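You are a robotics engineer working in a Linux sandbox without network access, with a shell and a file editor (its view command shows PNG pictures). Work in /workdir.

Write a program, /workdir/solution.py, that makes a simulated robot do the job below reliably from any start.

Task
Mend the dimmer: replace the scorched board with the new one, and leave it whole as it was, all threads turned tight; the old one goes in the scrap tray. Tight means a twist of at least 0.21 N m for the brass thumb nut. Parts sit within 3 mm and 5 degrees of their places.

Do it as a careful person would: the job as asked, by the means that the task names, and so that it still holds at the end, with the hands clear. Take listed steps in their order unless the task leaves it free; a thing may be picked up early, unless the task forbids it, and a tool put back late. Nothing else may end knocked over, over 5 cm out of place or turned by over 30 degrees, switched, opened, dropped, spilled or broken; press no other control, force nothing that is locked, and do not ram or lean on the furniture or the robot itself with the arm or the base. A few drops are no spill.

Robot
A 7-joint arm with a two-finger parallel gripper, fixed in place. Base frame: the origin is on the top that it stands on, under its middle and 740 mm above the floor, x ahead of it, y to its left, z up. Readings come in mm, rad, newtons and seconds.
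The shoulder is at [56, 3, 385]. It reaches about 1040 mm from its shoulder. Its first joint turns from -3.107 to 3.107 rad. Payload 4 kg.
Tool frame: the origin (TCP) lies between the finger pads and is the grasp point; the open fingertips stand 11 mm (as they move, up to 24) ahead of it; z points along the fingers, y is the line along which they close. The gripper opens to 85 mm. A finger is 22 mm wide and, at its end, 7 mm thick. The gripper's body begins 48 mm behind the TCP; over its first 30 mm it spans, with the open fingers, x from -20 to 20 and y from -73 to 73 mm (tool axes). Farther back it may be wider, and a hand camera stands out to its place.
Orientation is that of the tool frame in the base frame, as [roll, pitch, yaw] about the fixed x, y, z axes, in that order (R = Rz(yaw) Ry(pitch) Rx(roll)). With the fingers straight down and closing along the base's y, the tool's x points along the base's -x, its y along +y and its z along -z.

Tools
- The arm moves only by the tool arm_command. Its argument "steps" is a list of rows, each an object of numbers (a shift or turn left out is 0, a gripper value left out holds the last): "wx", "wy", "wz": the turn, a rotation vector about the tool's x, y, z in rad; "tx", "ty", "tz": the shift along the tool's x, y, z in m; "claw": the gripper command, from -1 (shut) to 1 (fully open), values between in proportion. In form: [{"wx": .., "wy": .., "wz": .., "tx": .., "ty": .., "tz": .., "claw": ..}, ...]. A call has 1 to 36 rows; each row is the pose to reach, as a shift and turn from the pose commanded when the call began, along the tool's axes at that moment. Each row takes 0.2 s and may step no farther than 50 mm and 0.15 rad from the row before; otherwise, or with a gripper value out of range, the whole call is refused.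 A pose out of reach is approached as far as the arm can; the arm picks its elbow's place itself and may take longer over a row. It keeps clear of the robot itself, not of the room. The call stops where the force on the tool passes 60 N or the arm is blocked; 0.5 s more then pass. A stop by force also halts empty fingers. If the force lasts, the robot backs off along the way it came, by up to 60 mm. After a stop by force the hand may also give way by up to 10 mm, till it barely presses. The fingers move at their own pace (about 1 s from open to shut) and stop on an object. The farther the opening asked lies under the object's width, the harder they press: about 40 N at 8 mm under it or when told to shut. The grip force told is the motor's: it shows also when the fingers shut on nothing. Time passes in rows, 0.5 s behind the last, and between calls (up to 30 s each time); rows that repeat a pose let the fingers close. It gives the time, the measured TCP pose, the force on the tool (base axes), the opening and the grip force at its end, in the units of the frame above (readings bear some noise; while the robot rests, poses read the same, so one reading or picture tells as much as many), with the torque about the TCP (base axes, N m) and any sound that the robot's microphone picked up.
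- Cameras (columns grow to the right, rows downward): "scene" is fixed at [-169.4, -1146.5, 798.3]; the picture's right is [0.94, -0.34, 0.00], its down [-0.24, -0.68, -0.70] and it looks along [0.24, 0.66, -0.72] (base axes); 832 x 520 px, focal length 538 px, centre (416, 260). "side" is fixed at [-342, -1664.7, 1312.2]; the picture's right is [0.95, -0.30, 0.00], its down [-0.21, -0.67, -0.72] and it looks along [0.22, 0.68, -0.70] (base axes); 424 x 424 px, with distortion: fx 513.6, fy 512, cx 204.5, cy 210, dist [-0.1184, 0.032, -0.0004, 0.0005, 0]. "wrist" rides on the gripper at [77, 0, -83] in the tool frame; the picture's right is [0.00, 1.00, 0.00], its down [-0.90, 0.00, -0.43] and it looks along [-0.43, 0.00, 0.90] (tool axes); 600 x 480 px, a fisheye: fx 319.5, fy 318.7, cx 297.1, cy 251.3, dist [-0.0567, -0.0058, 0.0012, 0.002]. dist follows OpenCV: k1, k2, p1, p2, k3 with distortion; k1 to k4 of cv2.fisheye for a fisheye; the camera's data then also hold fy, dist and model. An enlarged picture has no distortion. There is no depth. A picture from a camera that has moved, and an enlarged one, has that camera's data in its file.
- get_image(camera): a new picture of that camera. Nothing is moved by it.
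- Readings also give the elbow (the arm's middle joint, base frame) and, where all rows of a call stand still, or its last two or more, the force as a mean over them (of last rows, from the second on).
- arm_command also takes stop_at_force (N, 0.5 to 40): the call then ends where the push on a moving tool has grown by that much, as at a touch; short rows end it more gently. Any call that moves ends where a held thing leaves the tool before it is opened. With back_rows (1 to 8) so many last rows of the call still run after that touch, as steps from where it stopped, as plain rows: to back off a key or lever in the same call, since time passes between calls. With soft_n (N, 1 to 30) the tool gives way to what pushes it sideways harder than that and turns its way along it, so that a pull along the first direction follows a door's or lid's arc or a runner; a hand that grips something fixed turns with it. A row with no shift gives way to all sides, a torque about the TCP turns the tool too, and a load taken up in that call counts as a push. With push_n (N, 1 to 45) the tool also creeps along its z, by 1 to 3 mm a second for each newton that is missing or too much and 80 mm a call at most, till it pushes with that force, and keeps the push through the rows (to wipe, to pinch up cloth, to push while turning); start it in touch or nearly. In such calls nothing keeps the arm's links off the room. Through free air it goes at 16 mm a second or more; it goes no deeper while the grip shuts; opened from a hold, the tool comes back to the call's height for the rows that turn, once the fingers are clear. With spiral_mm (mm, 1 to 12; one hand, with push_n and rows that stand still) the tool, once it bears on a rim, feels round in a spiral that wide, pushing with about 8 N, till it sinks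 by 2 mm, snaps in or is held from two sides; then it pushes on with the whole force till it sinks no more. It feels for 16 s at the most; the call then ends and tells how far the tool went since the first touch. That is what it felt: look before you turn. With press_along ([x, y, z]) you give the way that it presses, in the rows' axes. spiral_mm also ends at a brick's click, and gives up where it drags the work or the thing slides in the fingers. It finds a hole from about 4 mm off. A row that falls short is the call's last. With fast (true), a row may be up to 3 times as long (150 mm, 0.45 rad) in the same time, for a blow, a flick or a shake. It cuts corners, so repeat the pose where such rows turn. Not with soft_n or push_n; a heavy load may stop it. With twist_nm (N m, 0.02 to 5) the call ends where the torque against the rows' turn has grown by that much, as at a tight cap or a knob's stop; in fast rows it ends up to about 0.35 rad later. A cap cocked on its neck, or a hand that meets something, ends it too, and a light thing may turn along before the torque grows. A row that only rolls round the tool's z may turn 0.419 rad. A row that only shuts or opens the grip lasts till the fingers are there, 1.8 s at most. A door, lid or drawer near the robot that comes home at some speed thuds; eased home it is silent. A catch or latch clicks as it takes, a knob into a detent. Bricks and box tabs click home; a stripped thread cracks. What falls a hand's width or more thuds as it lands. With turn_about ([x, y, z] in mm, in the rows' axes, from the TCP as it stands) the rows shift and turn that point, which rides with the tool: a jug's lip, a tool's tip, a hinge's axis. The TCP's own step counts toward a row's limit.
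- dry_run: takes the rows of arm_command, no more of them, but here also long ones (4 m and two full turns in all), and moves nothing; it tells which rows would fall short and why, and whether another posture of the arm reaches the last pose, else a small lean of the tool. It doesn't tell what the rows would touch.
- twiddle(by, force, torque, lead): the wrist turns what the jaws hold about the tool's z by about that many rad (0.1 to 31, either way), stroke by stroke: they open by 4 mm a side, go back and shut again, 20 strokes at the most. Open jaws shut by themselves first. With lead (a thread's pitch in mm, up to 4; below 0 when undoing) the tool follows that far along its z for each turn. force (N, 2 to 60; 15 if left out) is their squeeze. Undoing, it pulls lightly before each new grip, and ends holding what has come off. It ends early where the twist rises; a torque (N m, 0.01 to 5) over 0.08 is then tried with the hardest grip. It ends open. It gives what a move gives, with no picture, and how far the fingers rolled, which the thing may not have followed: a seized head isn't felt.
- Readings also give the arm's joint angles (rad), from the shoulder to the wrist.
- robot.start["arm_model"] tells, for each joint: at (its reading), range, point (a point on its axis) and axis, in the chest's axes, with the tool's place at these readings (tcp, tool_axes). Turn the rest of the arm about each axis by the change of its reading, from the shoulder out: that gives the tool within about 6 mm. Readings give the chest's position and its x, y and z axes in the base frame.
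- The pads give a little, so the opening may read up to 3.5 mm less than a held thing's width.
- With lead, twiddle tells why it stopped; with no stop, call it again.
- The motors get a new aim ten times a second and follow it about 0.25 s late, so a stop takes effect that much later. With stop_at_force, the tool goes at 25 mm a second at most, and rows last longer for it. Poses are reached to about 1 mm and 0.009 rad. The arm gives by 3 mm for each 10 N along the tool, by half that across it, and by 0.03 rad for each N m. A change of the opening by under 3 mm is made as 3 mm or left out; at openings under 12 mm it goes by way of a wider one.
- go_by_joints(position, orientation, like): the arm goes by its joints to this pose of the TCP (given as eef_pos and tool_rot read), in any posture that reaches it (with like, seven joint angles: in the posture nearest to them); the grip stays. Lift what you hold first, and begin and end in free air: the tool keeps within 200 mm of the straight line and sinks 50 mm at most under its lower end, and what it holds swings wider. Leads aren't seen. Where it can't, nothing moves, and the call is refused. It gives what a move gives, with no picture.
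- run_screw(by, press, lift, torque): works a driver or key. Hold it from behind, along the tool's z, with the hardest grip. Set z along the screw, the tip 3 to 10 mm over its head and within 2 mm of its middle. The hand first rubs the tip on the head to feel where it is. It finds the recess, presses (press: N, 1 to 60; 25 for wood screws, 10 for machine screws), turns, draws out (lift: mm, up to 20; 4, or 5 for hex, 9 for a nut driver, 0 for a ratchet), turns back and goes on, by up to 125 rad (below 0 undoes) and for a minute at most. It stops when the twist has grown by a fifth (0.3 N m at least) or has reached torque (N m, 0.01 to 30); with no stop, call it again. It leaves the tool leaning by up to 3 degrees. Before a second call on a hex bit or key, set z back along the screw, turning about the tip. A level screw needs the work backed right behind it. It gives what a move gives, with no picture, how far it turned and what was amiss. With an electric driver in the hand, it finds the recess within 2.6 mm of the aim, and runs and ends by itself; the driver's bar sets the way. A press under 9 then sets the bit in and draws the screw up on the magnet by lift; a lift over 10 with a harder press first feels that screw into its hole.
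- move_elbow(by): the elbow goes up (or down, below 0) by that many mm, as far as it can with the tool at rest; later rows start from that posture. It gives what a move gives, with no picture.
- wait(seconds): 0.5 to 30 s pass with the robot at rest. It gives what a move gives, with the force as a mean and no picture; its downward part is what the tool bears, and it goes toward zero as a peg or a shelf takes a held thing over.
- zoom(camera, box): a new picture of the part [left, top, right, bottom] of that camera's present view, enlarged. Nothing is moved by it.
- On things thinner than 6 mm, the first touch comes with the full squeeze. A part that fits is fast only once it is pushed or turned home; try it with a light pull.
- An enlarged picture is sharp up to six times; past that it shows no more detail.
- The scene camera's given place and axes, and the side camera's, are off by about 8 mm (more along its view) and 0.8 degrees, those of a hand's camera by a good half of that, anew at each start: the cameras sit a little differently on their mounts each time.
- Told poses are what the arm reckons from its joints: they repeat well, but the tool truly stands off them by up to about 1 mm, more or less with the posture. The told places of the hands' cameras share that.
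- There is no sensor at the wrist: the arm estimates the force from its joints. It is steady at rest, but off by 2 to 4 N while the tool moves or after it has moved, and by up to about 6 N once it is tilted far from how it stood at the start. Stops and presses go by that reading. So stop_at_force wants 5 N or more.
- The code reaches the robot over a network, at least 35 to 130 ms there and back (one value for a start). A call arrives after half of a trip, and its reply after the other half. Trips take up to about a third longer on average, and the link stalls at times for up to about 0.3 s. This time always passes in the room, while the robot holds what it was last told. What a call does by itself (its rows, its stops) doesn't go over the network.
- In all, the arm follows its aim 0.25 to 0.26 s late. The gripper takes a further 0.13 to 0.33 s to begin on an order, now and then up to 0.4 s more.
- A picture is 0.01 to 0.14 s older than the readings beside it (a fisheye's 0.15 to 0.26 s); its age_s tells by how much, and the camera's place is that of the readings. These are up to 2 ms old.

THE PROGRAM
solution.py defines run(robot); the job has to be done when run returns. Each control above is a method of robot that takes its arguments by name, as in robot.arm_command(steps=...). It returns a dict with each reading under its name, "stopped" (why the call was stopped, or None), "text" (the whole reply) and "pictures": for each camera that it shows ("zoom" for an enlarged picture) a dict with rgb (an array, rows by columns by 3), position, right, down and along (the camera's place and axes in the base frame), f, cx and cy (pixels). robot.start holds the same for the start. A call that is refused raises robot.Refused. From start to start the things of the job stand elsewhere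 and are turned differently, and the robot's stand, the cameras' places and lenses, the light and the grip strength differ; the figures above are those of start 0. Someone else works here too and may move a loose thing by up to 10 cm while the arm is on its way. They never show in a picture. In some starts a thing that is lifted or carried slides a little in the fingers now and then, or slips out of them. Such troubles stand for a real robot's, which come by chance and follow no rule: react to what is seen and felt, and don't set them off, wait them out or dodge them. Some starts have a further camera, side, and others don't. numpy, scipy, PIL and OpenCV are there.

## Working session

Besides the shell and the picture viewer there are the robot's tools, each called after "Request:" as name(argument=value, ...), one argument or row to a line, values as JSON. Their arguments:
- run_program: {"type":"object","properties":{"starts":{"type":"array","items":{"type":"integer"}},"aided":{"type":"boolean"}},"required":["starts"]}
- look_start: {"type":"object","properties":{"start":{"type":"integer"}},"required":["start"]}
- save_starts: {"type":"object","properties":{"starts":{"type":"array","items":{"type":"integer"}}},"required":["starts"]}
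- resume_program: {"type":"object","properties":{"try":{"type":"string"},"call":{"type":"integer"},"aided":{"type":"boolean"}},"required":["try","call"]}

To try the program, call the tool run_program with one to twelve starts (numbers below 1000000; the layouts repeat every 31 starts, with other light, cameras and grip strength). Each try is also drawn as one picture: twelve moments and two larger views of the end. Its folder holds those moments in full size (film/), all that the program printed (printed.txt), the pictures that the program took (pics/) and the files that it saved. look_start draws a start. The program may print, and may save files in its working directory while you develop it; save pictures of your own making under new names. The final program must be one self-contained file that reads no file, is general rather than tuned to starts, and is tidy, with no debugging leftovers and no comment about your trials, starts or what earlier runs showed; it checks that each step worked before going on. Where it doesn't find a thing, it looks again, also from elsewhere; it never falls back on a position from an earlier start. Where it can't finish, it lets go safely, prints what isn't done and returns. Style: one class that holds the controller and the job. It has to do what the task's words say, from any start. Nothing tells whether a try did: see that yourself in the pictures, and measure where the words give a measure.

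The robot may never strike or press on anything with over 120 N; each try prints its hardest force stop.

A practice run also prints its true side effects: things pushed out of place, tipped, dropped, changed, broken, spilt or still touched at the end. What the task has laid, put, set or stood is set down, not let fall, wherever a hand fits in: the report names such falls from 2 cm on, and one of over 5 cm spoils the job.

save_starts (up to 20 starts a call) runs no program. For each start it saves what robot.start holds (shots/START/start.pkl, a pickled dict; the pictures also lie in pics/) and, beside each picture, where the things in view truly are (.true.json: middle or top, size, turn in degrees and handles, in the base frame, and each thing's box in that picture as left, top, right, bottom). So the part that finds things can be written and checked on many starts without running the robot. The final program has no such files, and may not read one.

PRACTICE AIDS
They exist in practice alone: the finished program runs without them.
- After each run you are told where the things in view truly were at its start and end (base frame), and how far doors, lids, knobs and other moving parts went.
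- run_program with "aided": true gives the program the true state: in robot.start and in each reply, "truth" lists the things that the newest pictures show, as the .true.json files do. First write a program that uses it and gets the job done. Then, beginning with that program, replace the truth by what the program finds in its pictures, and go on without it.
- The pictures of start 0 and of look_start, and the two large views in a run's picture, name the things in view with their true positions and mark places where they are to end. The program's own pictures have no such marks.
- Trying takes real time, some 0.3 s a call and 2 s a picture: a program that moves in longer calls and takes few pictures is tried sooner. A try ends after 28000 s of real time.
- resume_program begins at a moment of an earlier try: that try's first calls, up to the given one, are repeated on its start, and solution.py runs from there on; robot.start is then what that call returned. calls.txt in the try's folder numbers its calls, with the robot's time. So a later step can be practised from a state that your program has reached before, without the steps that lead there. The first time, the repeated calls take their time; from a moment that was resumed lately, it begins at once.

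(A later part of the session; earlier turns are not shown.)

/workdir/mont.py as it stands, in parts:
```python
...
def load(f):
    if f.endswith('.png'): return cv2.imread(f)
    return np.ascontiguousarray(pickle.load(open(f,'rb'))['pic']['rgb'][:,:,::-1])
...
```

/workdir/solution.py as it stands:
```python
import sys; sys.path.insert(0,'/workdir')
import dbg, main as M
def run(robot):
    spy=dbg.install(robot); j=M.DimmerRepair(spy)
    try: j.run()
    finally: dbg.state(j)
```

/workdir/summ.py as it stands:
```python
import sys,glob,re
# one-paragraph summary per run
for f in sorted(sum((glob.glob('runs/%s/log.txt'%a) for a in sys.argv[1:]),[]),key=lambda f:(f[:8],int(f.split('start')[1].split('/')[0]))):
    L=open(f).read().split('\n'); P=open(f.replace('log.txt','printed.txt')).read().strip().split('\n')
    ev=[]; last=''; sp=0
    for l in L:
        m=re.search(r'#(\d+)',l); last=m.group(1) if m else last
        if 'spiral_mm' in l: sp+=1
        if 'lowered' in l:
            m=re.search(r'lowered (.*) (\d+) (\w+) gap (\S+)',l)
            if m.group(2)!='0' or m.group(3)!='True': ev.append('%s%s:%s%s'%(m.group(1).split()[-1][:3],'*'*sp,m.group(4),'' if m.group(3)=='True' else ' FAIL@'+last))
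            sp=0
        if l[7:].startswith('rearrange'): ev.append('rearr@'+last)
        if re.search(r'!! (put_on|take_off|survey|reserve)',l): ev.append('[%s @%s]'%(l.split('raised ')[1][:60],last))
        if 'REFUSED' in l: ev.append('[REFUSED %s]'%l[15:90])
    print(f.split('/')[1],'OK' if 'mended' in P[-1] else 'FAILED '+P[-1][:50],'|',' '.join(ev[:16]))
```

```bash
cd /workdir; python summ.py '052_*' 2>&1 | cut -c1-220 | head -70; grep -h "twist_nm" runs/052_start13[4-6]/log.txt | cut -c1-330 | head -12
```

```text
052_start134 OK | boa:-0.0 bar:0.3 cov:-0.1 nut:-0.8 nut:-1.1
052_start135 OK | boa:0.1 [the bar is not between the fingers @296] bar:0.8 cov:-0.2 nut:-0.4 nut:-0.7
052_start136 OK | [the new board is not between the fingers @320] boa:-0.3 bar:-0.2 cov:-0.2 nut:-0.5 nut:-0.7
052_start137 OK | boa:-0.1 bar*:-0.5 cov:-0.0 nut:-1.0 nut:-0.6
052_start138 OK | boa:0.4 bar:-0.4 cov:0.4 nut:-0.4 nut:-1.3
052_start139 OK | boa:-0.2 bar:0.3 cov:0.3 nut:-0.4 nut:-1.0
052_start140 OK | boa:0.2 bar:0.1 cov:0.5 nut:-0.4 nut:-0.7
052_start142 OK | boa:-0.4 bar:-0.4 cov:-0.0 nut:-0.9 nut:-0.7
052_start143 OK | boa:0.1 bar*:-0.5 cov:0.2 nut:-0.5 nut:-1.0
052_start144 OK | boa:0.1 bar:-0.0 cov:-0.0 nut:-0.2 nut:-0.6
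052_start145 OK | boa:0.1 bar:-0.1 cov:0.2 nut:-0.4 nut:-0.5
[ 942]   #448 arm_com 6 {'twist_nm': 0.27} t 750.0 [308.2, 282.6, 121.2] F [0.1, 1.7, -0.8] gap 29.1 33.1 q [ 0.53  0.71 -0.45  2.09  0.65  0.48  1.35] ['stopped in row 3: the torque grew by the amount asked; the commanded pose is now the measured one']
[1081]   #528 arm_com 6 {'twist_nm': 0.27} t 928.4 [416.5, 436.4, 121.5] F [-0.3, 1.2, -1.0] gap 29.1 33.3 q [ 0.75  0.93 -0.24  1.4   0.26  0.84  2.06] ['stopped in row 2: the torque grew by the amount asked; the commanded pose is now the measured one']
[1067]   #456 arm_com 6 {'twist_nm': 0.27} t 880.3 [386.8, 610.0, 121.5] F [-0.7, 1.1, 0.3] gap 29.3 32.8 q [ 1.06  1.22 -0.05  0.68  0.05  1.25  2.22] ['stopped in row 3: the torque grew by the amount asked; the commanded pose is now the measured one']
[1231]   #550 arm_com 6 {'twist_nm': 0.27} t 1076.6 [292.7, 447.2, 121.2] F [0.3, 0.7, -1.9] gap 29.3 32.6 q [ 0.94  0.83 -0.25  1.63  0.28  0.71  1.99] ['stopped in row 3: the torque grew by the amount asked; the commanded pose is now the measured one']
[1127]   #541 arm_com 6 {'twist_nm': 0.27} t 954.7 [311.0, 217.3, 121.2] F [0.9, -0.4, -1.1] gap 29.5 33.2 q [ 0.78  0.6   0.09  2.24 -0.15  0.3   0.24] ['stopped in row 3: the torque grew by the amount asked; the commanded pose is now the measured one']
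[1278]   #625 arm_com 6 {'twist_nm': 0.27} t 1126.5 [481.6, 138.5, 121.2] F [2.4, 0.4, 0.1] gap 29.5 32.7 q [-0.03  0.81 -0.53  1.85  0.64  0.66  1.74] ['stopped in row 2: the torque grew by the amount asked; the commanded pose is now the measured one']
```

```bash
cd /workdir; cp main.py solution.py; grep -n -i -E "open\(|pickle|truth|/workdir|import dbg|start [0-9]|trial|TODO" solution.py; python -m pyflakes solution.py 2>&1 | head; md5sum solution.py; wc -l solution.py
```

```text
python3.13: No module named pyflakes
127d1e056988d3e280b649c445869449  solution.py
1702 solution.py
```

Request:
run_program(
  starts=[146,147,148,149,150,151,152,153,154,155,156,157],
)

```text
start 146: the program ran to its end; ended at 980 s after 547 calls; force stops 0; side effects: none; picture: runs/053_start146/film.png
truly, at the start (base frame, mm): dimmer chassis middle [407.0, 109.0, 57.0], turned -8.0 degrees; new board middle [139.0, 131.0, 24.0], turned -89.0 degrees; vented cover middle [407.0, 109.0, 72.0], turned -8.0 degrees; brass thumb nut middle [314.0, 122.0, 103.0], turned -8.0 degrees; brass thumb nut middle [501.0, 96.0, 103.0], turned -8.0 degrees; scrap top [707.0, 129.0, 4.0], turned -30.0 degrees; leaflet middle [422.0, 445.0, 133.0], turned 4.0 degrees; scrap tray middle [707.0, 129.0, 13.0], turned -30.0 degrees
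truly, at the end (base frame, mm): dimmer chassis middle [407.0, 108.0, 57.0], turned -8.0 degrees; new board middle [407.0, 109.0, 54.0], turned -8.0 degrees; vented cover middle [407.0, 109.0, 72.0], turned -8.0 degrees; brass thumb nut middle [314.0, 122.0, 103.0], turned 116.0 degrees; brass thumb nut middle [500.0, 95.0, 103.0], turned 25.0 degrees; scorched board middle [708.0, 128.0, 28.0], turned -30.0 degrees; scrap top [707.0, 129.0, 4.0], turned -30.0 degrees; scrap tray middle [707.0, 129.0, 13.0], turned -30.0 degrees; leaflet middle [422.0, 445.0, 133.0], turned 4.0 degrees
The dimmer is mended.

start 147: the program ran to its end; ended at 949 s after 560 calls; force stops 0; side effects: none; picture: runs/053_start147/film.png
truly, at the start (base frame, mm): dimmer chassis middle [411.0, 43.0, 57.0], turned 18.0 degrees; new board middle [171.0, -72.0, 24.0], turned -76.0 degrees; vented cover middle [411.0, 43.0, 72.0], turned 18.0 degrees; brass thumb nut middle [321.0, 14.0, 103.0], turned 18.0 degrees; brass thumb nut middle [500.0, 72.0, 103.0], turned 18.0 degrees; scrap top [754.0, -32.0, 4.0], turned 9.0 degrees; leaflet middle [469.0, 321.0, 133.0], turned 5.0 degrees
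truly, at the end (base frame, mm): dimmer chassis middle [410.0, 42.0, 57.0], turned 17.0 degrees; new board middle [410.0, 42.0, 54.0], turned 17.0 degrees; vented cover middle [410.0, 42.0, 72.0], turned 17.0 degrees; brass thumb nut middle [321.0, 14.0, 103.0], turned -5.0 degrees; brass thumb nut middle [500.0, 70.0, 103.0], turned 78.0 degrees; scorched board middle [755.0, -32.0, 28.0], turned 9.0 degrees; scrap top [754.0, -32.0, 4.0], turned 9.0 degrees; leaflet middle [469.0, 321.0, 133.0], turned 5.0 degrees; scrap tray middle [754.0, -32.0, 13.0], turned 9.0 degrees
The dimmer is mended.

start 148: the program ran to its end; ended at 795 s after 443 calls; force stops 0; side effects: none; picture: runs/053_start148/film.png
truly, at the start (base frame, mm): dimmer chassis middle [486.0, 172.0, 57.0], turned -15.0 degrees; new board middle [184.0, 152.0, 24.0], turned 20.0 degrees; vented cover middle [486.0, 172.0, 72.0], turned -15.0 degrees; brass thumb nut middle [395.0, 196.0, 103.0], turned -15.0 degrees; brass thumb nut middle [576.0, 147.0, 103.0], turned -15.0 degrees; scrap top [760.0, 221.0, 4.0], turned -18.0 degrees; leaflet middle [579.0, 448.0, 133.0], turned -9.0 degrees
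truly, at the end (base frame, mm): dimmer chassis middle [486.0, 172.0, 57.0], turned -15.0 degrees; new board middle [485.0, 172.0, 54.0], turned -15.0 degrees; orange retaining bar middle [453.0, 254.0, 6.0], turned -15.0 degrees; vented cover middle [747.0, 10.0, 48.0], turned 10.0 degrees; brass thumb nut middle [297.0, 263.0, 8.0], turned 127.0 degrees; brass thumb nut middle [693.0, 118.0, 8.0], turned 142.0 degrees; scorched board middle [760.0, 220.0, 28.0], turned -18.0 degrees; scrap top [760.0, 221.0, 4.0], turned -18.0 degrees; leaflet middle [579.0, 448.0, 133.0], turned -9.0 degrees; scrap tray middle [760.0, 221.0, 13.0], turned -18.0 degrees
Trouble: the bar is not between the fingers.
Trouble: there is no way to move the bar.
Trouble: there is no way to move the bar.
Trouble: there is no way to move the bar.
Trouble: there is no way to move the bar.
Trouble: there is no way to move the bar.
Trouble: there is no way to move the bar.
Trouble: there is no way to move the bar.
Not done: put the bar in; put the cover in; put the first nut in; put the second nut in.

start 149: the program ran to its end; ended at 1092 s after 553 calls; force stops 0; side effects: none; picture: runs/053_start149/film.png
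truly, at the start (base frame, mm): dimmer chassis middle [32.0, -585.0, 57.0], turned 70.0 degrees; new board middle [-148.0, -637.0, 24.0], turned 91.0 degrees; vented cover middle [32.0, -585.0, 72.0], turned 70.0 degrees; brass thumb nut middle [1.0, -673.0, 103.0], turned 70.0 degrees; brass thumb nut middle [64.0, -496.0, 103.0], turned 70.0 degrees; scrap top [1.0, -295.0, 4.0], turned -109.0 degrees; scrap tray middle [1.0, -295.0, 13.0], turned -109.0 degrees
truly, at the end (base frame, mm): dimmer chassis middle [32.0, -585.0, 57.0], turned 70.0 degrees; new board middle [31.0, -585.0, 54.0], turned 70.0 degrees; vented cover middle [31.0, -585.0, 72.0], turned 70.0 degrees; brass thumb nut middle [0.0, -673.0, 103.0], turned -128.0 degrees; brass thumb nut middle [64.0, -497.0, 103.0], turned -16.0 degrees; scorched board middle [0.0, -295.0, 28.0], turned 71.0 degrees; scrap top [1.0, -295.0, 4.0], turned -109.0 degrees; scrap tray middle [1.0, -295.0, 13.0], turned -109.0 degrees; leaflet middle [-316.0, -395.0, 133.0], turned 83.0 degrees
The dimmer is mended.

start 150: the program ran to its end; ended at 1037 s after 551 calls; force stops 0; side effects: none; picture: runs/053_start150/film.png
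truly, at the start (base frame, mm): dimmer chassis middle [459.0, 84.0, 57.0], turned 47.0 degrees; new board middle [234.0, 157.0, 24.0], turned 124.0 degrees; vented cover middle [459.0, 83.0, 72.0], turned 47.0 degrees; brass thumb nut middle [395.0, 15.0, 103.0], turned 47.0 degrees; brass thumb nut middle [523.0, 152.0, 103.0], turned 47.0 degrees; scrap top [747.0, 119.0, 4.0], turned 3.0 degrees
truly, at the end (base frame, mm): dimmer chassis middle [459.0, 84.0, 57.0], turned 47.0 degrees; new board middle [459.0, 83.0, 54.0], turned 47.0 degrees; vented cover middle [459.0, 83.0, 72.0], turned 47.0 degrees; brass thumb nut middle [395.0, 15.0, 103.0], turned 86.0 degrees; brass thumb nut middle [523.0, 152.0, 103.0], turned 130.0 degrees; scorched board middle [747.0, 119.0, 28.0], turned 3.0 degrees; scrap top [747.0, 119.0, 4.0], turned 3.0 degrees; leaflet middle [462.0, 425.0, 133.0], turned 0.0 degrees; scrap tray middle [747.0, 119.0, 13.0], turned 3.0 degrees
Trouble: the cover does not show where it should.
The dimmer is mended.

start 151: the program ran to its end; ended at 1072 s after 570 calls; force stops 0; side effects: none; picture: runs/053_start151/film.png
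truly, at the start (base frame, mm): dimmer chassis middle [643.0, 9.0, 57.0], turned 17.0 degrees; new board middle [360.0, 32.0, 24.0], turned 23.0 degrees; vented cover middle [643.0, 9.0, 72.0], turned 17.0 degrees; brass thumb nut middle [553.0, -19.0, 103.0], turned 17.0 degrees; brass thumb nut middle [732.0, 37.0, 103.0], turned 17.0 degrees; scrap top [765.0, 180.0, 4.0], turned -2.0 degrees
truly, at the end (base frame, mm): dimmer chassis middle [643.0, 9.0, 57.0], turned 17.0 degrees; new board middle [642.0, 10.0, 54.0], turned 17.0 degrees; vented cover middle [643.0, 9.0, 72.0], turned 17.0 degrees; brass thumb nut middle [553.0, -19.0, 103.0], turned 122.0 degrees; brass thumb nut middle [732.0, 37.0, 103.0], turned 84.0 degrees; scorched board middle [751.0, 180.0, 28.0], turned -2.0 degrees; scrap top [765.0, 180.0, 4.0], turned -2.0 degrees; scrap tray middle [765.0, 180.0, 13.0], turned -2.0 degrees; leaflet middle [559.0, 419.0, 133.0], turned 16.0 degrees
Trouble: something is in the way of the cover.
The dimmer is mended.

start 152: the program ran to its end; ended at 1310 s after 644 calls; force stops 0; side effects: none; picture: runs/053_start152/film.png
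truly, at the start (base frame, mm): dimmer chassis middle [33.0, 614.0, 57.0], turned -82.0 degrees; new board middle [211.0, 539.0, 24.0], turned -82.0 degrees; vented cover middle [33.0, 614.0, 72.0], turned -82.0 degrees; brass thumb nut middle [20.0, 707.0, 103.0], turned -82.0 degrees; brass thumb nut middle [47.0, 521.0, 103.0], turned -82.0 degrees; scrap top [213.0, 282.0, 4.0], turned 109.0 degrees; scrap tray middle [213.0, 282.0, 13.0], turned 109.0 degrees
truly, at the end (base frame, mm): dimmer chassis middle [33.0, 614.0, 57.0], turned -82.0 degrees; new board middle [33.0, 614.0, 54.0], turned -82.0 degrees; vented cover middle [33.0, 614.0, 72.0], turned -82.0 degrees; brass thumb nut middle [19.0, 707.0, 103.0], turned 68.0 degrees; brass thumb nut middle [46.0, 521.0, 103.0], turned 178.0 degrees; scorched board middle [213.0, 283.0, 28.0], turned -71.0 degrees; scrap top [213.0, 282.0, 4.0], turned 109.0 degrees; scrap tray middle [213.0, 282.0, 13.0], turned 109.0 degrees
Trouble: the second nut is not between the fingers.
The dimmer is mended.

start 153: the program ran to its end; ended at 1074 s after 578 calls; force stops 0; side effects: none; picture: runs/053_start153/film.png
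truly, at the start (base frame, mm): dimmer chassis middle [381.0, -481.0, 57.0], turned 136.0 degrees; new board middle [292.0, -621.0, 24.0], turned 168.0 degrees; vented cover middle [381.0, -481.0, 72.0], turned 136.0 degrees; brass thumb nut middle [448.0, -547.0, 103.0], turned 136.0 degrees; brass thumb nut middle [314.0, -415.0, 103.0], turned 136.0 degrees; scrap top [93.0, -281.0, 4.0], turned -123.0 degrees; scrap tray middle [93.0, -281.0, 13.0], turned -123.0 degrees; leaflet middle [-54.0, -584.0, 133.0], turned 133.0 degrees
truly, at the end (base frame, mm): dimmer chassis middle [381.0, -481.0, 57.0], turned 136.0 degrees; new board middle [382.0, -481.0, 54.0], turned 136.0 degrees; vented cover middle [382.0, -481.0, 72.0], turned 135.0 degrees; brass thumb nut middle [448.0, -547.0, 103.0], turned -168.0 degrees; brass thumb nut middle [314.0, -415.0, 103.0], turned 145.0 degrees; scorched board middle [94.0, -281.0, 28.0], turned 57.0 degrees; scrap top [93.0, -281.0, 4.0], turned -123.0 degrees; scrap tray middle [93.0, -281.0, 13.0], turned -123.0 degrees; leaflet middle [-54.0, -584.0, 133.0], turned 133.0 degrees
Trouble: the first nut does not show where it should.
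The dimmer is mended.

start 154: the program ran to its end; ended at 998 s after 585 calls; force stops 0; side effects: none; picture: runs/053_start154/film.png
truly, at the start (base frame, mm): dimmer chassis middle [452.0, 8.0, 57.0], turned 11.0 degrees; new board middle [243.0, 21.0, 24.0], turned 66.0 degrees; vented cover middle [452.0, 8.0, 72.0], turned 11.0 degrees; brass thumb nut middle [360.0, -11.0, 103.0], turned 11.0 degrees; brass thumb nut middle [544.0, 26.0, 103.0], turned 11.0 degrees; scrap top [720.0, 42.0, 4.0], turned -20.0 degrees; leaflet middle [598.0, 317.0, 133.0], turned 4.0 degrees
truly, at the end (base frame, mm): dimmer chassis middle [452.0, 8.0, 57.0], turned 11.0 degrees; new board middle [451.0, 7.0, 54.0], turned 11.0 degrees; vented cover middle [452.0, 8.0, 72.0], turned 11.0 degrees; brass thumb nut middle [360.0, -11.0, 103.0], turned -9.0 degrees; brass thumb nut middle [544.0, 26.0, 103.0], turned -17.0 degrees; scorched board middle [721.0, 42.0, 28.0], turned -20.0 degrees; scrap top [720.0, 42.0, 4.0], turned -20.0 degrees; scrap tray middle [720.0, 42.0, 13.0], turned -20.0 degrees; leaflet middle [598.0, 317.0, 133.0], turned 4.0 degrees
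The dimmer is mended.

start 155: the program ran to its end; ended at 912 s after 540 calls; force stops 0; side effects: none; picture: runs/053_start155/film.png
truly, at the start (base frame, mm): dimmer chassis middle [43.0, -326.0, 57.0], turned -61.0 degrees; new board middle [237.0, -263.0, 24.0], turned -89.0 degrees; vented cover middle [43.0, -326.0, 72.0], turned -61.0 degrees; brass thumb nut middle [-3.0, -244.0, 103.0], turned -61.0 degrees; brass thumb nut middle [89.0, -408.0, 103.0], turned -61.0 degrees; scrap top [160.0, -775.0, 4.0], turned -101.0 degrees; leaflet middle [403.0, -512.0, 133.0], turned -84.0 degrees
truly, at the end (base frame, mm): dimmer chassis middle [44.0, -325.0, 57.0], turned -61.0 degrees; new board middle [44.0, -325.0, 54.0], turned -61.0 degrees; vented cover middle [44.0, -326.0, 72.0], turned -60.0 degrees; brass thumb nut middle [-3.0, -243.0, 103.0], turned -23.0 degrees; brass thumb nut middle [90.0, -407.0, 103.0], turned 18.0 degrees; scorched board middle [160.0, -776.0, 28.0], turned -101.0 degrees; scrap top [160.0, -775.0, 4.0], turned -101.0 degrees; leaflet middle [403.0, -512.0, 133.0], turned -84.0 degrees; scrap tray middle [160.0, -775.0, 13.0], turned -101.0 degrees
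The dimmer is mended.

start 156: the program ran to its end; ended at 1095 s after 577 calls; force stops 0; side effects: none; picture: runs/053_start156/film.png
truly, at the start (base frame, mm): dimmer chassis middle [406.0, -481.0, 57.0], turned 146.0 degrees; new board middle [168.0, -467.0, 24.0], turned -14.0 degrees; vented cover middle [406.0, -481.0, 72.0], turned 146.0 degrees; brass thumb nut middle [484.0, -533.0, 103.0], turned 146.0 degrees; brass thumb nut middle [328.0, -429.0, 103.0], turned 146.0 degrees; scrap top [14.0, -279.0, 4.0], turned 153.0 degrees
truly, at the end (base frame, mm): dimmer chassis middle [406.0, -481.0, 57.0], turned 146.0 degrees; new board middle [407.0, -481.0, 54.0], turned 147.0 degrees; vented cover middle [405.0, -481.0, 72.0], turned 146.0 degrees; brass thumb nut middle [484.0, -533.0, 103.0], turned -173.0 degrees; brass thumb nut middle [328.0, -429.0, 103.0], turned -74.0 degrees; scorched board middle [15.0, -279.0, 28.0], turned -27.0 degrees; scrap top [14.0, -279.0, 4.0], turned 153.0 degrees; scrap tray middle [14.0, -279.0, 13.0], turned 153.0 degrees; leaflet middle [-63.0, -611.0, 133.0], turned 134.0 degrees
The dimmer is mended.

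start 157: the program ran to its end; ended at 994 s after 532 calls; force stops 0; side effects: none; picture: runs/053_start157/film.png
truly, at the start (base frame, mm): dimmer chassis middle [449.0, 469.0, 57.0], turned -147.0 degrees; new board middle [551.0, 330.0, 24.0], turned -128.0 degrees; vented cover middle [448.0, 469.0, 72.0], turned -147.0 degrees; brass thumb nut middle [527.0, 521.0, 103.0], turned -147.0 degrees; brass thumb nut middle [370.0, 418.0, 103.0], turned -147.0 degrees; scrap top [323.0, 147.0, 4.0], turned 25.0 degrees; leaflet middle [503.0, 29.0, 133.0], turned -132.0 degrees; scrap tray middle [323.0, 147.0, 13.0], turned 25.0 degrees
truly, at the end (base frame, mm): dimmer chassis middle [449.0, 469.0, 57.0], turned -147.0 degrees; new board middle [449.0, 470.0, 54.0], turned -147.0 degrees; vented cover middle [448.0, 469.0, 72.0], turned -146.0 degrees; brass thumb nut middle [527.0, 521.0, 103.0], turned 134.0 degrees; brass thumb nut middle [370.0, 418.0, 103.0], turned -20.0 degrees; scorched board middle [324.0, 148.0, 28.0], turned -154.0 degrees; scrap top [323.0, 147.0, 4.0], turned 25.0 degrees; scrap tray middle [323.0, 147.0, 13.0], turned 25.0 degrees; leaflet middle [503.0, 29.0, 133.0], turned -132.0 degrees
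The dimmer is mended.
```

View /workdir/runs/053_start148/film.png

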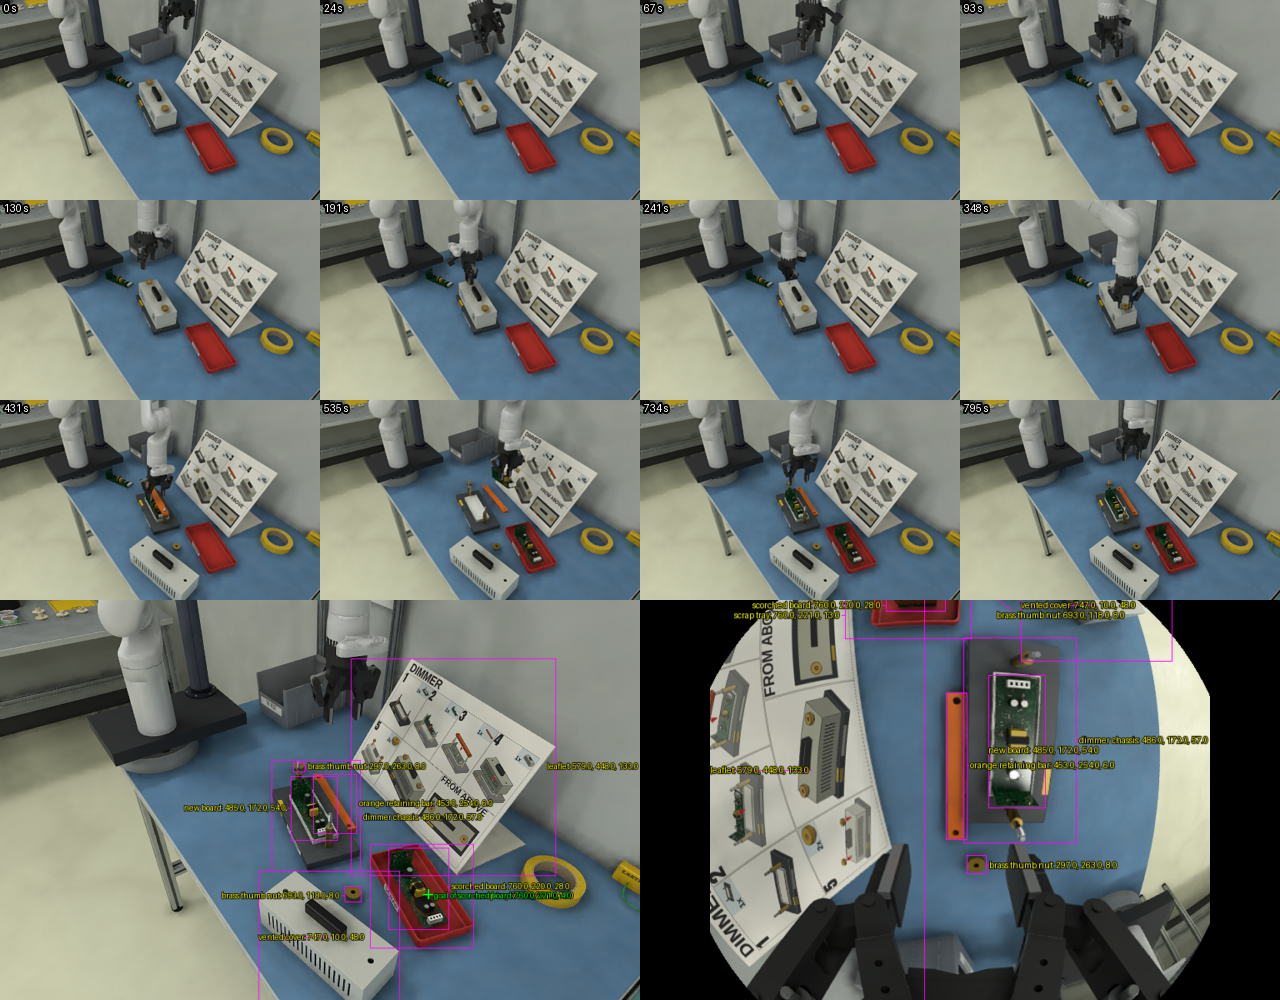

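```bash
cd /workdir; ls runs/053_start148 runs/053_start148/pics | head -20; ls runs/053_start148/pics | wc -l; cat drops.py; cat t_roll.py
```

```text
runs/053_start148:
calls.txt
film
film.png
pics
printed.txt
solution.py

runs/053_start148/pics:
000_scene.json
000_scene.png
000_side.json
000_side.png
000_wrist.json
000_wrist.png
001_scene.json
001_scene.png
006_wrist.json
006_wrist.png
009_wrist.json
230
import sys; sys.path.insert(0,'/workdir')
import dbg, main as M, numpy as np, json
from contextlib import suppress
from itertools import product
def choose(j,name,angle,height,spots,H):
    p=j.at[name]; out=[]
    for g,s in product(M.grasps(name,True),(1,-1)):
        pts=M.hand_skin(g.opening)
        if not j.workable(p@g.pose,pts,H): continue
        att=M.raised(M.lying(name,s*angle)@M.flat(yaw=g.spin),height)
        extra=max(0,3-M.carry(att@g.pose,M.hand_skin(min(g.width+35,85)))[:,2].min()); att=M.raised(att,extra)
        t=180-np.degrees(M.tilt(att@g.pose))
        if t<72: out.append((extra+0.2*t,g,att))
    for _,g,att in sorted(out,key=lambda x:x[0]):
        pts=M.hand_skin(g.opening)
        for sp in spots:
            T=sp@att@g.pose
            if M.distance(T,j.reachable(T))<.1 and M.distance(M.raised(T,60),j.reachable(M.raised(T,60)))<.1 and abs(j.polar(T)[5])<1.6 and j.headroom(T,pts,H)>1: return g,att,[sp]
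    raise ValueError('no way')
def drop(j,spy,name,angle,height=3,where=None):
    """lets the part go turned by angle (deg), height above the bench, at where=(x,y,yaw) in the chassis frame"""
    dbg.log('DROP',name,angle,height,where)
    j.locate(name)
    H=j.heights(name); p=j.at[name]
    if where is not None: spots=[j.at['chassis']@M.flat(*where[:2],0,np.radians(where[2]+k)) for k in (0,180)]
    else:
        j.fallen.add(name); spots=j.free_spots(name)[:300]; j.fallen.discard(name)
    g,att,ok=choose(j,name,angle,height,spots,H)
    j.pick(name,g); tool=ok[0]@att@M.inv(j.hold)
    j.travel(M.raised(tool,40)); j.move(tool)
    j.jaws(min(j.grasp.width+35,85)); j.note(spy.wait(seconds=1))
    with suppress(RuntimeError): j.check_grip()
    j.move(M.backed(j.aim,50)); j.back_off()
def report(j,spy,name):
    key={'cover':'cover','bar':'bar','new board':'new board','old board':'scorched'}.get(name,'nut')
    T=[t for t in (spy.truth or []) if key in t['name']]
    T.sort(key=lambda t:np.hypot(*(np.array(t['centre'][:2])-j.at[name][:2,3])))
    c=M.carry(j.at[name],(0,0,M.size(name)[2]/2))
    dbg.log('FOUND',name,c,'yaw %.0f tilt %.0f'%(np.degrees(M.heading(j.at[name])),np.degrees(M.tilt(j.at[name]))),'| truth',T and (T[0]['centre'],T[0]['yaw'],T[0]['tilt']))
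def trials(j,spy,todo):
    lf=M.DimmerRepair.locate_fallen
    def lf2(self,name):
        dbg.log('locate_fallen',name)
        try: lf(self,name)
        finally: report(self,spy,name)
    M.DimmerRepair.locate_fallen=lf2
    for t in todo:
        try:
            if not j.persist(drop,j,spy,*t): print('drop failed',t); dbg.state(j); return
        except ValueError as e: print(t,e); continue
        ok=j.persist(j.transfer,t[0],'bench'); print(t,ok,spy.n); report(j,spy,t[0]); dbg.state(j)
        if not ok and j.held: return
def against(j,spy,name,angle,target,theta):
    """practice set-up: stands the nut near the target's long side and nudges it against it"""
    dbg.log('AGAINST',name,angle,target,theta); j.locate(name); H=j.heights(name); half={'chassis':58,'tray':55}[target]
    spots=[j.at[target]@M.flat(x,s*half,0,-s*np.pi/2+np.radians(th))@M.flat(-D) for D in (70,90,115) for x in (0,-40,40,-70,70) for s in (1,-1) for th in (theta,-theta)]
    spots=[s for s in spots if all(H[M.cells(M.carry(s,(x,y,0)))]<1 and j.bench[M.cells(M.carry(s,(x-30,y,0)))] for x in (-50,-25,0,25) for y in (-25,0,25))]
    g,att,ok=choose(j,name,angle,0.5,spots,H)
    j.pick(name,g); tool=ok[0]@att@M.inv(j.hold)
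    j.travel(M.raised(tool,40)); j.move(M.raised(tool,8)); j.creep(M.raised(tool,-3),5,1.25)
    j.jaws(j.grasp.opening); j.move(M.backed(j.aim,50)); j.held=None; j.at[name]=ok[0]@att; j.fallen.add(name)
    if angle==135: j.note(spy.wait(seconds=1))
    j.jaws(0); yaw=M.heading(ok[0])+np.pi
    if abs(j.polar(M.downward(yaw)@M.flat())[5])>9: pass
    def pose(x,z):
        T=[M.flat(*M.carry(ok[0],(x,0,z)),y)@M.downward(0)@M.flat(z=-24) for y in (yaw,yaw+np.pi)]
        return T[0] if abs(j.polar(T[0])[5])<2.5 else T[1]
    j.travel(pose(-40,70)); j.move(pose(-40,9))
    D=np.abs(M.carry(M.inv(j.at[target]),ok[0][:3,3])[1])-half
    if angle==90: j.follow([pose(-25,9),pose(-5,9)])
    else:
        x=-40
        while x<D and j.headroom(pose(x+4,9),M.hand_skin(0),H)>1: x+=4
        j.creep(pose(x,9),5,5); j.move(j.aim@M.flat(5*np.sign(j.aim[:3,0]@-ok[0][:3,0])))
    j.move(M.raised(j.aim,70)); j.jaws(50); j.note(spy.wait(seconds=2))
def trials2(j,spy,todo):
    trials(j,spy,[])
    for t in todo:
        try:
            if not j.persist(against,j,spy,*t): print('set-up failed',t); dbg.state(j); return
        except ValueError as e: print(t,e); continue
        ok=j.persist(j.transfer,t[0],'bench'); print(t,ok,spy.n); dbg.state(j)
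        if not ok: return
import sys,glob,pickle,time,importlib,numpy as np
M=importlib.import_module(sys.argv[1]); N=int(sys.argv[2])
rng=np.random.default_rng(5); runs=sorted(glob.glob('runs/04[235]_*/state.pkl')); res=[]
while len(res)<N:
    f=runs[rng.integers(len(runs))]; S=pickle.load(open(f,'rb')); P=sorted(glob.glob(f.replace('state.pkl','p*.pkl')))
    d=pickle.load(open(P[rng.integers(22,len(P))],'rb'))
    if d['held'] not in M.NUTS: continue
    j=M.DimmerRepair.__new__(M.DimmerRepair); vars(j).update(S); j.at=dict(d['at']); j.mounted=set(d['mounted']); name=d['held']; j.held=None; j.fallen={name}
    bodies=j.bodies(j.standing(name))+[(M.flat(),b) for b in M.STAND]
    H=M.stamp(-M.widened(-j.ground,12),bodies,-0.6)
    p=j.at['chassis'][:3,3]+np.r_[rng.uniform(-200,200,2),0]; a=rng.uniform(0,7); roll=[90,90,90,0,180][rng.integers(5)]
    body=M.skin(M.SHAPES[name]); way=M.flat(*p,a); hit=False
    for s in range(0,300):
        T=way@M.flat(s)@M.lying(name,roll); pts=M.carry(T,body)
        if not j.bench[M.cells(T[:3,3])]: break
        if (H[M.cells(pts)]>pts[:,2]+1).any(): hit=s>0; break
    if not hit: continue
    j.at[name]=way@M.flat(s-1)@M.lying(name,roll)
    c=pts[H[M.cells(pts)]>pts[:,2]+1][0]; what='mapped' if j.ground[M.cells(c)]>0 else 'stand' if M.covers(M.STAND[0],c,3) else min(j.standing(name,'bench'),key=lambda n:np.linalg.norm(M.carry(j.at[n],M.skin(M.SHAPES[n]))-c,axis=1).min())
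    t=time.time()
    try: g,_,goal=j.plan(name,'bench'); r='w%.0f->%.0f'%(g.width,np.degrees(M.tilt(goal)))
    except RuntimeError: r='NONE'
    res.append((roll,what,r,time.time()-t))
import collections
for k,v in sorted(collections.Counter((r[0],r[2]) for r in res).items()): print(k,v,end='; ')
print('\nfails',collections.Counter((r[0],r[1]) for r in res if r[2]=='NONE'),'\nall',collections.Counter(r[1] for r in res),'\ntime',np.percentile([r[3] for r in res],[50,90,100]).round(1))
```

View /workdir/runs/053_start151/film.png

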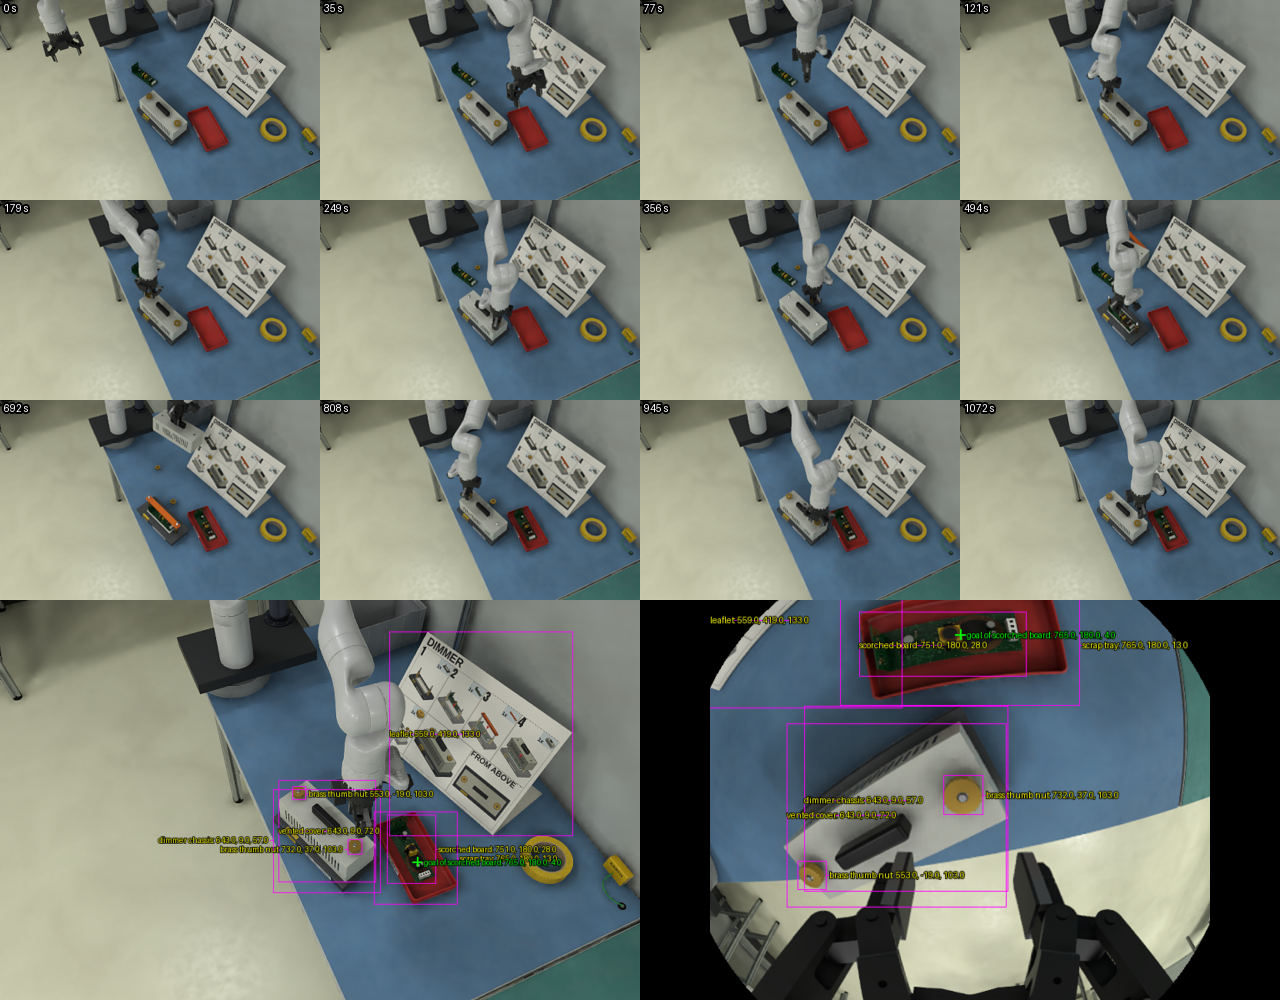

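```bash
cd /workdir; cat mont.py; cat runs/053_start151/printed.txt; ls runs/053_start151/pics/*.png | sed 's/.*\///' | tr '\n' ' '; grep -l "in the way of the" runs/0[3-5]*/printed.txt | xargs grep -H "in the way" | cut -c1-140
```

```text
import sys,pickle,cv2,numpy as np
def load(f):
    if f.endswith('.png'): return cv2.imread(f)
    return np.ascontiguousarray(pickle.load(open(f,'rb'))['pic']['rgb'][:,:,::-1])
def mont(ims,cols,out,w=600):
    h=max(int(i.shape[0]*w/i.shape[1]) for i in ims)
    T=[]
    for i in ims:
        j=cv2.resize(i,(w,int(i.shape[0]*w/i.shape[1])),interpolation=cv2.INTER_AREA); t=np.zeros((h,w,3),np.uint8); t[:j.shape[0]]=j; T.append(t)
    while len(T)%cols: T.append(np.zeros((h,w,3),np.uint8))
    cv2.imwrite(out,np.vstack([np.hstack(T[k:k+cols]) for k in range(0,len(T),cols)]))
if __name__=='__main__':
    d=sys.argv[1]; cols=int(sys.argv[2]); w=int(sys.argv[3])
    mont([load(d+'/'+n+('' if n.endswith('.png') else '.pkl')) for n in sys.argv[4:]],cols,'/workdir/v/a.png',w)
Trouble: something is in the way of the cover.
The dimmer is mended.
000_scene.png 000_side.png 000_wrist.png 001_scene.png 006_wrist.png 010_wrist.png 013_wrist.png 017_wrist.png 020_wrist.png 024_wrist.png 027_wrist.png 031_wrist.png 034_wrist.png 038_wrist.png 042_zoom.png 045_zoom.png 049_zoom.png 053_zoom.png 057_zoom.png 060_wrist.png 064_zoom.png 067_zoom.png 073_zoom.png 078_zoom.png 082_zoom.png 087_zoom.png 125_zoom.png 130_zoom.png 139_zoom.png 144_zoom.png 147_zoom.png 177_zoom.png 181_zoom.png 192_zoom.png 195_zoom.png 199_wrist.png 212_wrist.png 215_wrist.png 220_wrist.png 228_wrist.png 234_wrist.png 245_wrist.png 249_zoom.png 253_zoom.png 263_wrist.png 266_wrist.png 273_wrist.png 283_zoom.png 287_zoom.png 292_zoom.png 302_zoom.png 305_zoom.png 309_zoom.png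 314_zoom.png 321_zoom.png 324_zoom.png 327_zoom.png 330_zoom.png 342_zoom.png 346_zoom.png 347_wrist.png 348_wrist.png 349_zoom.png 350_wrist.png 353_zoom.png 362_zoom.png 365_zoom.png 366_wrist.png 367_zoom.png 371_zoom.png 375_zoom.png 384_wrist.png 390_zoom.png 391_wrist.png 392_wrist.png 393_zoom.png 394_wrist.png 397_wrist.png 405_wrist.png 411_zoom.png 414_zoom.png 415_wrist.png 416_zoom.png 420_zoom.png 424_wrist.png 436_wrist.png 441_zoom.png 444_wrist.png 452_wrist.png 455_zoom.png 459_zoom.png 469_zoom.png 473_zoom.png 474_wrist.png 477_zoom.png 480_zoom.png 488_zoom.png 493_zoom.png 528_zoom.png 545_zoom.png 548_zoom.png 554_zoom.png 557_zoom.png 558_wrist.png 561_zoom.png 564_zoom.png 572_zoom.png 575_zoom.png 607_zoom.png runs/031_start18/printed.txt:Trouble: something is in the way of the bar.
runs/031_start28/printed.txt:Trouble: something is in the way of the bar.
runs/031_start28/printed.txt:Trouble: something is in the way of the second nut.
runs/053_start151/printed.txt:Trouble: something is in the way of the cover.
```

```bash
cd /workdir; python mont.py runs/053_start151/pics 3 500 212_wrist.png 215_wrist.png 220_wrist.png 228_wrist.png 234_wrist.png 245_wrist.png; sed -n '205,246p' runs/053_start151/calls.txt | tr '\n' ';'; python - <<'E'
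import json
for n in (212,215,220,228,234,245):
    d=json.load(open('/workdir/runs/053_start151/pics/%03d_wrist.json'%n)); print(n,{k:d[k] for k in d if k in('position','along')})
E
```

```text
205 426.3 s arm_command;206 427.4 s wait;207 427.5 s get_image;208 432.4 s arm_command;209 434.6 s arm_command;210 435.8 s wait;211 435.9 s zoom;212 437.4 s arm_command;213 439.1 s arm_command;214 440.2 s wait;215 440.3 s zoom;216 441.3 s arm_command;217 442.1 s arm_command;218 442.9 s arm_command;219 443.7 s arm_command;220 445.5 s arm_command;221 446.3 s arm_command;222 447.9 s arm_command;223 449.0 s wait;224 449.1 s get_image;225 451.6 s arm_command;226 452.7 s wait;227 452.8 s get_image;228 453.9 s arm_command;229 458.8 s arm_command;230 463.4 s arm_command;231 467.4 s arm_command;232 468.5 s wait;233 468.6 s get_image;234 471.7 s arm_command;235 472.5 s arm_command;236 473.3 s arm_command;237 474.1 s arm_command;238 474.9 s arm_command;239 476.7 s arm_command;240 478.1 s arm_command;241 479.2 s arm_command;242 480.3 s wait;243 480.4 s zoom;244 485.3 s arm_command;245 489.6 s arm_command;246 490.8 s wait;212 {'position': [715.0, 33.0, 206.6], 'along': [-0.4067, -0.1244, -0.9051]}
215 {'position': [715.1, 32.9, 230.2], 'along': [-0.41, -0.1237, -0.9037]}
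220 {'position': [570.7, 201.7, 237.5], 'along': [-0.4193, -0.066, -0.9054]}
228 {'position': [570.6, 201.7, 188.6], 'along': [-0.4167, -0.0676, -0.9066]}
234 {'position': [329.5, 242.0, 244.7], 'along': [-0.3782, -0.187, -0.9066]}
245 {'position': [329.8, 241.1, 244.6], 'along': [-0.3756, -0.1912, -0.9069]}
```

View /workdir/v/a.png

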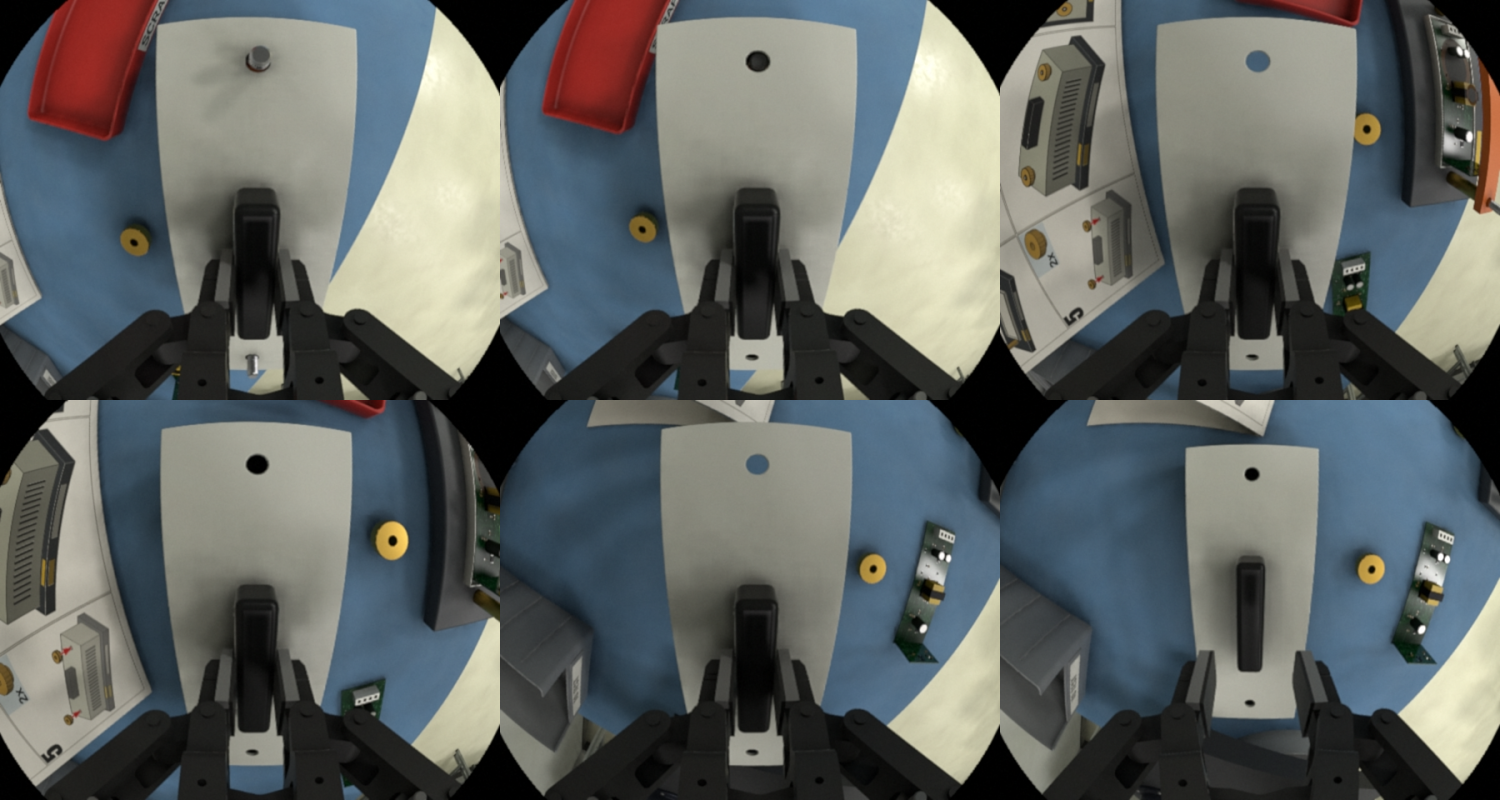

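```bash
cd /workdir; sed -n '76,120p' dbg.py; grep -n -E "take_off|put_on|locate " runs/052_start137/log.txt | cut -c1-80 | head -40; grep -n -A12 "put_on bar" runs/052_start137/log.txt | cut -c1-170; ls src; cat build.sh ed.py
```

```text
    pickle.dump({k:v for k,v in vars(job).items() if k not in('robot','lens','views')},open(name+'.pkl','wb'))
def revive(robot,run,n):
    """the job as it stood at picture n of that run (resume at the call printed by callof)"""
    spy=install(robot); j=M.DimmerRepair.__new__(M.DimmerRepair)
    vars(j).update(pickle.load(open('/workdir/runs/%s/state.pkl'%run,'rb')))
    d=pickle.load(open('/workdir/runs/%s/p%03d.pkl'%(run,n),'rb'))
    for k in ('mount','at','held','hold','mounted'): setattr(j,k,d[k])
    j.robot=spy; j.lens=M.make_view(robot.get_image(camera='wrist')['pictures']['wrist'])
    j.note(robot.wait(seconds=0.5)); j.aim=j.tool; j.opening=0 if j.held else round(j.gap)
    if j.held: j.grasp=min(M.grasps(j.held),key=lambda g:np.abs((g.pose@j.hold-np.eye(4))*[100,100,100,1]).sum())
    vars(j).update(d.get('more',{})); j.aim=j.tool
    if not hasattr(j,'fallen') or 'fallen' not in d.get('more',{}): j.fallen=set()
    if j.held and not hasattr(j.grasp,'kind'): j.grasp=min(M.grasps(j.held),key=lambda g:np.abs((g.pose@j.hold-np.eye(4))*[100,100,100,1]).sum())
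    return j
def finish(j,names):
    for n in names:
        if not j.persist(j.put_on,n): print('FAILED at',n); break
    else: print('finished')
    state(j)
30:[  93] locate cover
76:[ 142] locate tray
82:[ 152] locate new board
89:[ 163] take_off first nut
91:[ 163] locate first nut
171:[ 345] take_off second nut
173:[ 345] locate second nut
249:[ 529] take_off cover
250:[ 529] locate cover
303:[ 583] take_off bar
304:[ 583] locate bar
357:[ 636] take_off old board
358:[ 636] locate old board
391:[ 669] locate tray
413:[ 702] put_on new board
414:[ 702] locate chassis
419:[ 708] locate new board
446:[ 727] locate chassis
478:[ 776] put_on bar
479:[ 776] locate chassis
483:[ 779] locate bar
514:[ 802] locate chassis
544:[ 871] put_on cover
545:[ 871] locate chassis
549:[ 875] locate cover
582:[ 891] locate bar
606:[ 915] put_on first nut
607:[ 915] locate first nut
634:[ 927] locate cover
750:[1047] put_on second nut
751:[1047] locate second nut
780:[1063] locate cover
478:[ 776] put_on bar
479-[ 776] locate chassis
480-[ 776]   #294 arm_com 4  t 514.7 [508.6, 186.8, 200.9] F [-0.9, 0.1, -0.2] gap 44.0 0.1 q [ 0.49  0.64  0.15  1.67 -0.12  0.84 -0.35] 
481-          miss [-0.2 -0.4  0.3  0.5 -2.  -2.6]
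482-[ 779]  fit p059 chassis  q 0.77 n 356 [481.59 189.22   0.    -3.64] change [ 0.39  0.09  0.   -0.    0.   -0.01]
483-[ 779] locate bar
484-[ 781]   #297 arm_com 14  t 519.4 [301.3, 161.4, 178.0] F [-0.4, -0.4, 0.7] gap 44.0 0.2 q [ 0.4   0.41 -0.24  2.32  0.24  0.44  0.56] 
485-          miss [-1.1 -0.2 -0.8 -2.9 -5.2  6.7]
486-[ 784]  fit p060 bar  q 0.84 n 140 [ 297.11  135.51   -0.   -100.39] change [-0.53  0.02 -0.    0.    0.   -0.39]
487-[ 784] pick bar
488-[ 785]   #300 arm_com 1  t 521.4 [301.4, 161.4, 178.4] F [-0.4, -0.3, 0.3] gap 44.0 0.1 q [ 0.4   0.41 -0.24  2.32  0.24  0.44  0.56] 
489-          miss [-1.  -0.2 -0.4 -2.9 -5.2  5.7]
490-[ 788]   #301 arm_com 20  t 526.0 [298.7, 141.3, 178.7] F [0.1, 1.0, -0.7] gap 44.0 0.1 q [ 0.86  0.38  0.42  2.38 -0.38  0.43 -1.12] 
a_head.py
b_sight.py
c_arm.py
d_survey.py
e_handle.py
f_nuts.py
g_job.py
z_end.py
cd /workdir && cat src/*.py > main.py
def sub(f,a,b,n=1):
    f='/workdir/src/'+{'a':'a_head','b':'b_sight','c':'c_arm','d':'d_survey','e':'e_handle','f':'f_nuts','g':'g_job'}[f]+'.py' if len(f)==1 else f
    s=open(f).read(); assert s.count(a)==n,(f,a,s.count(a)); open(f,'w').write(s.replace(a,b))
```

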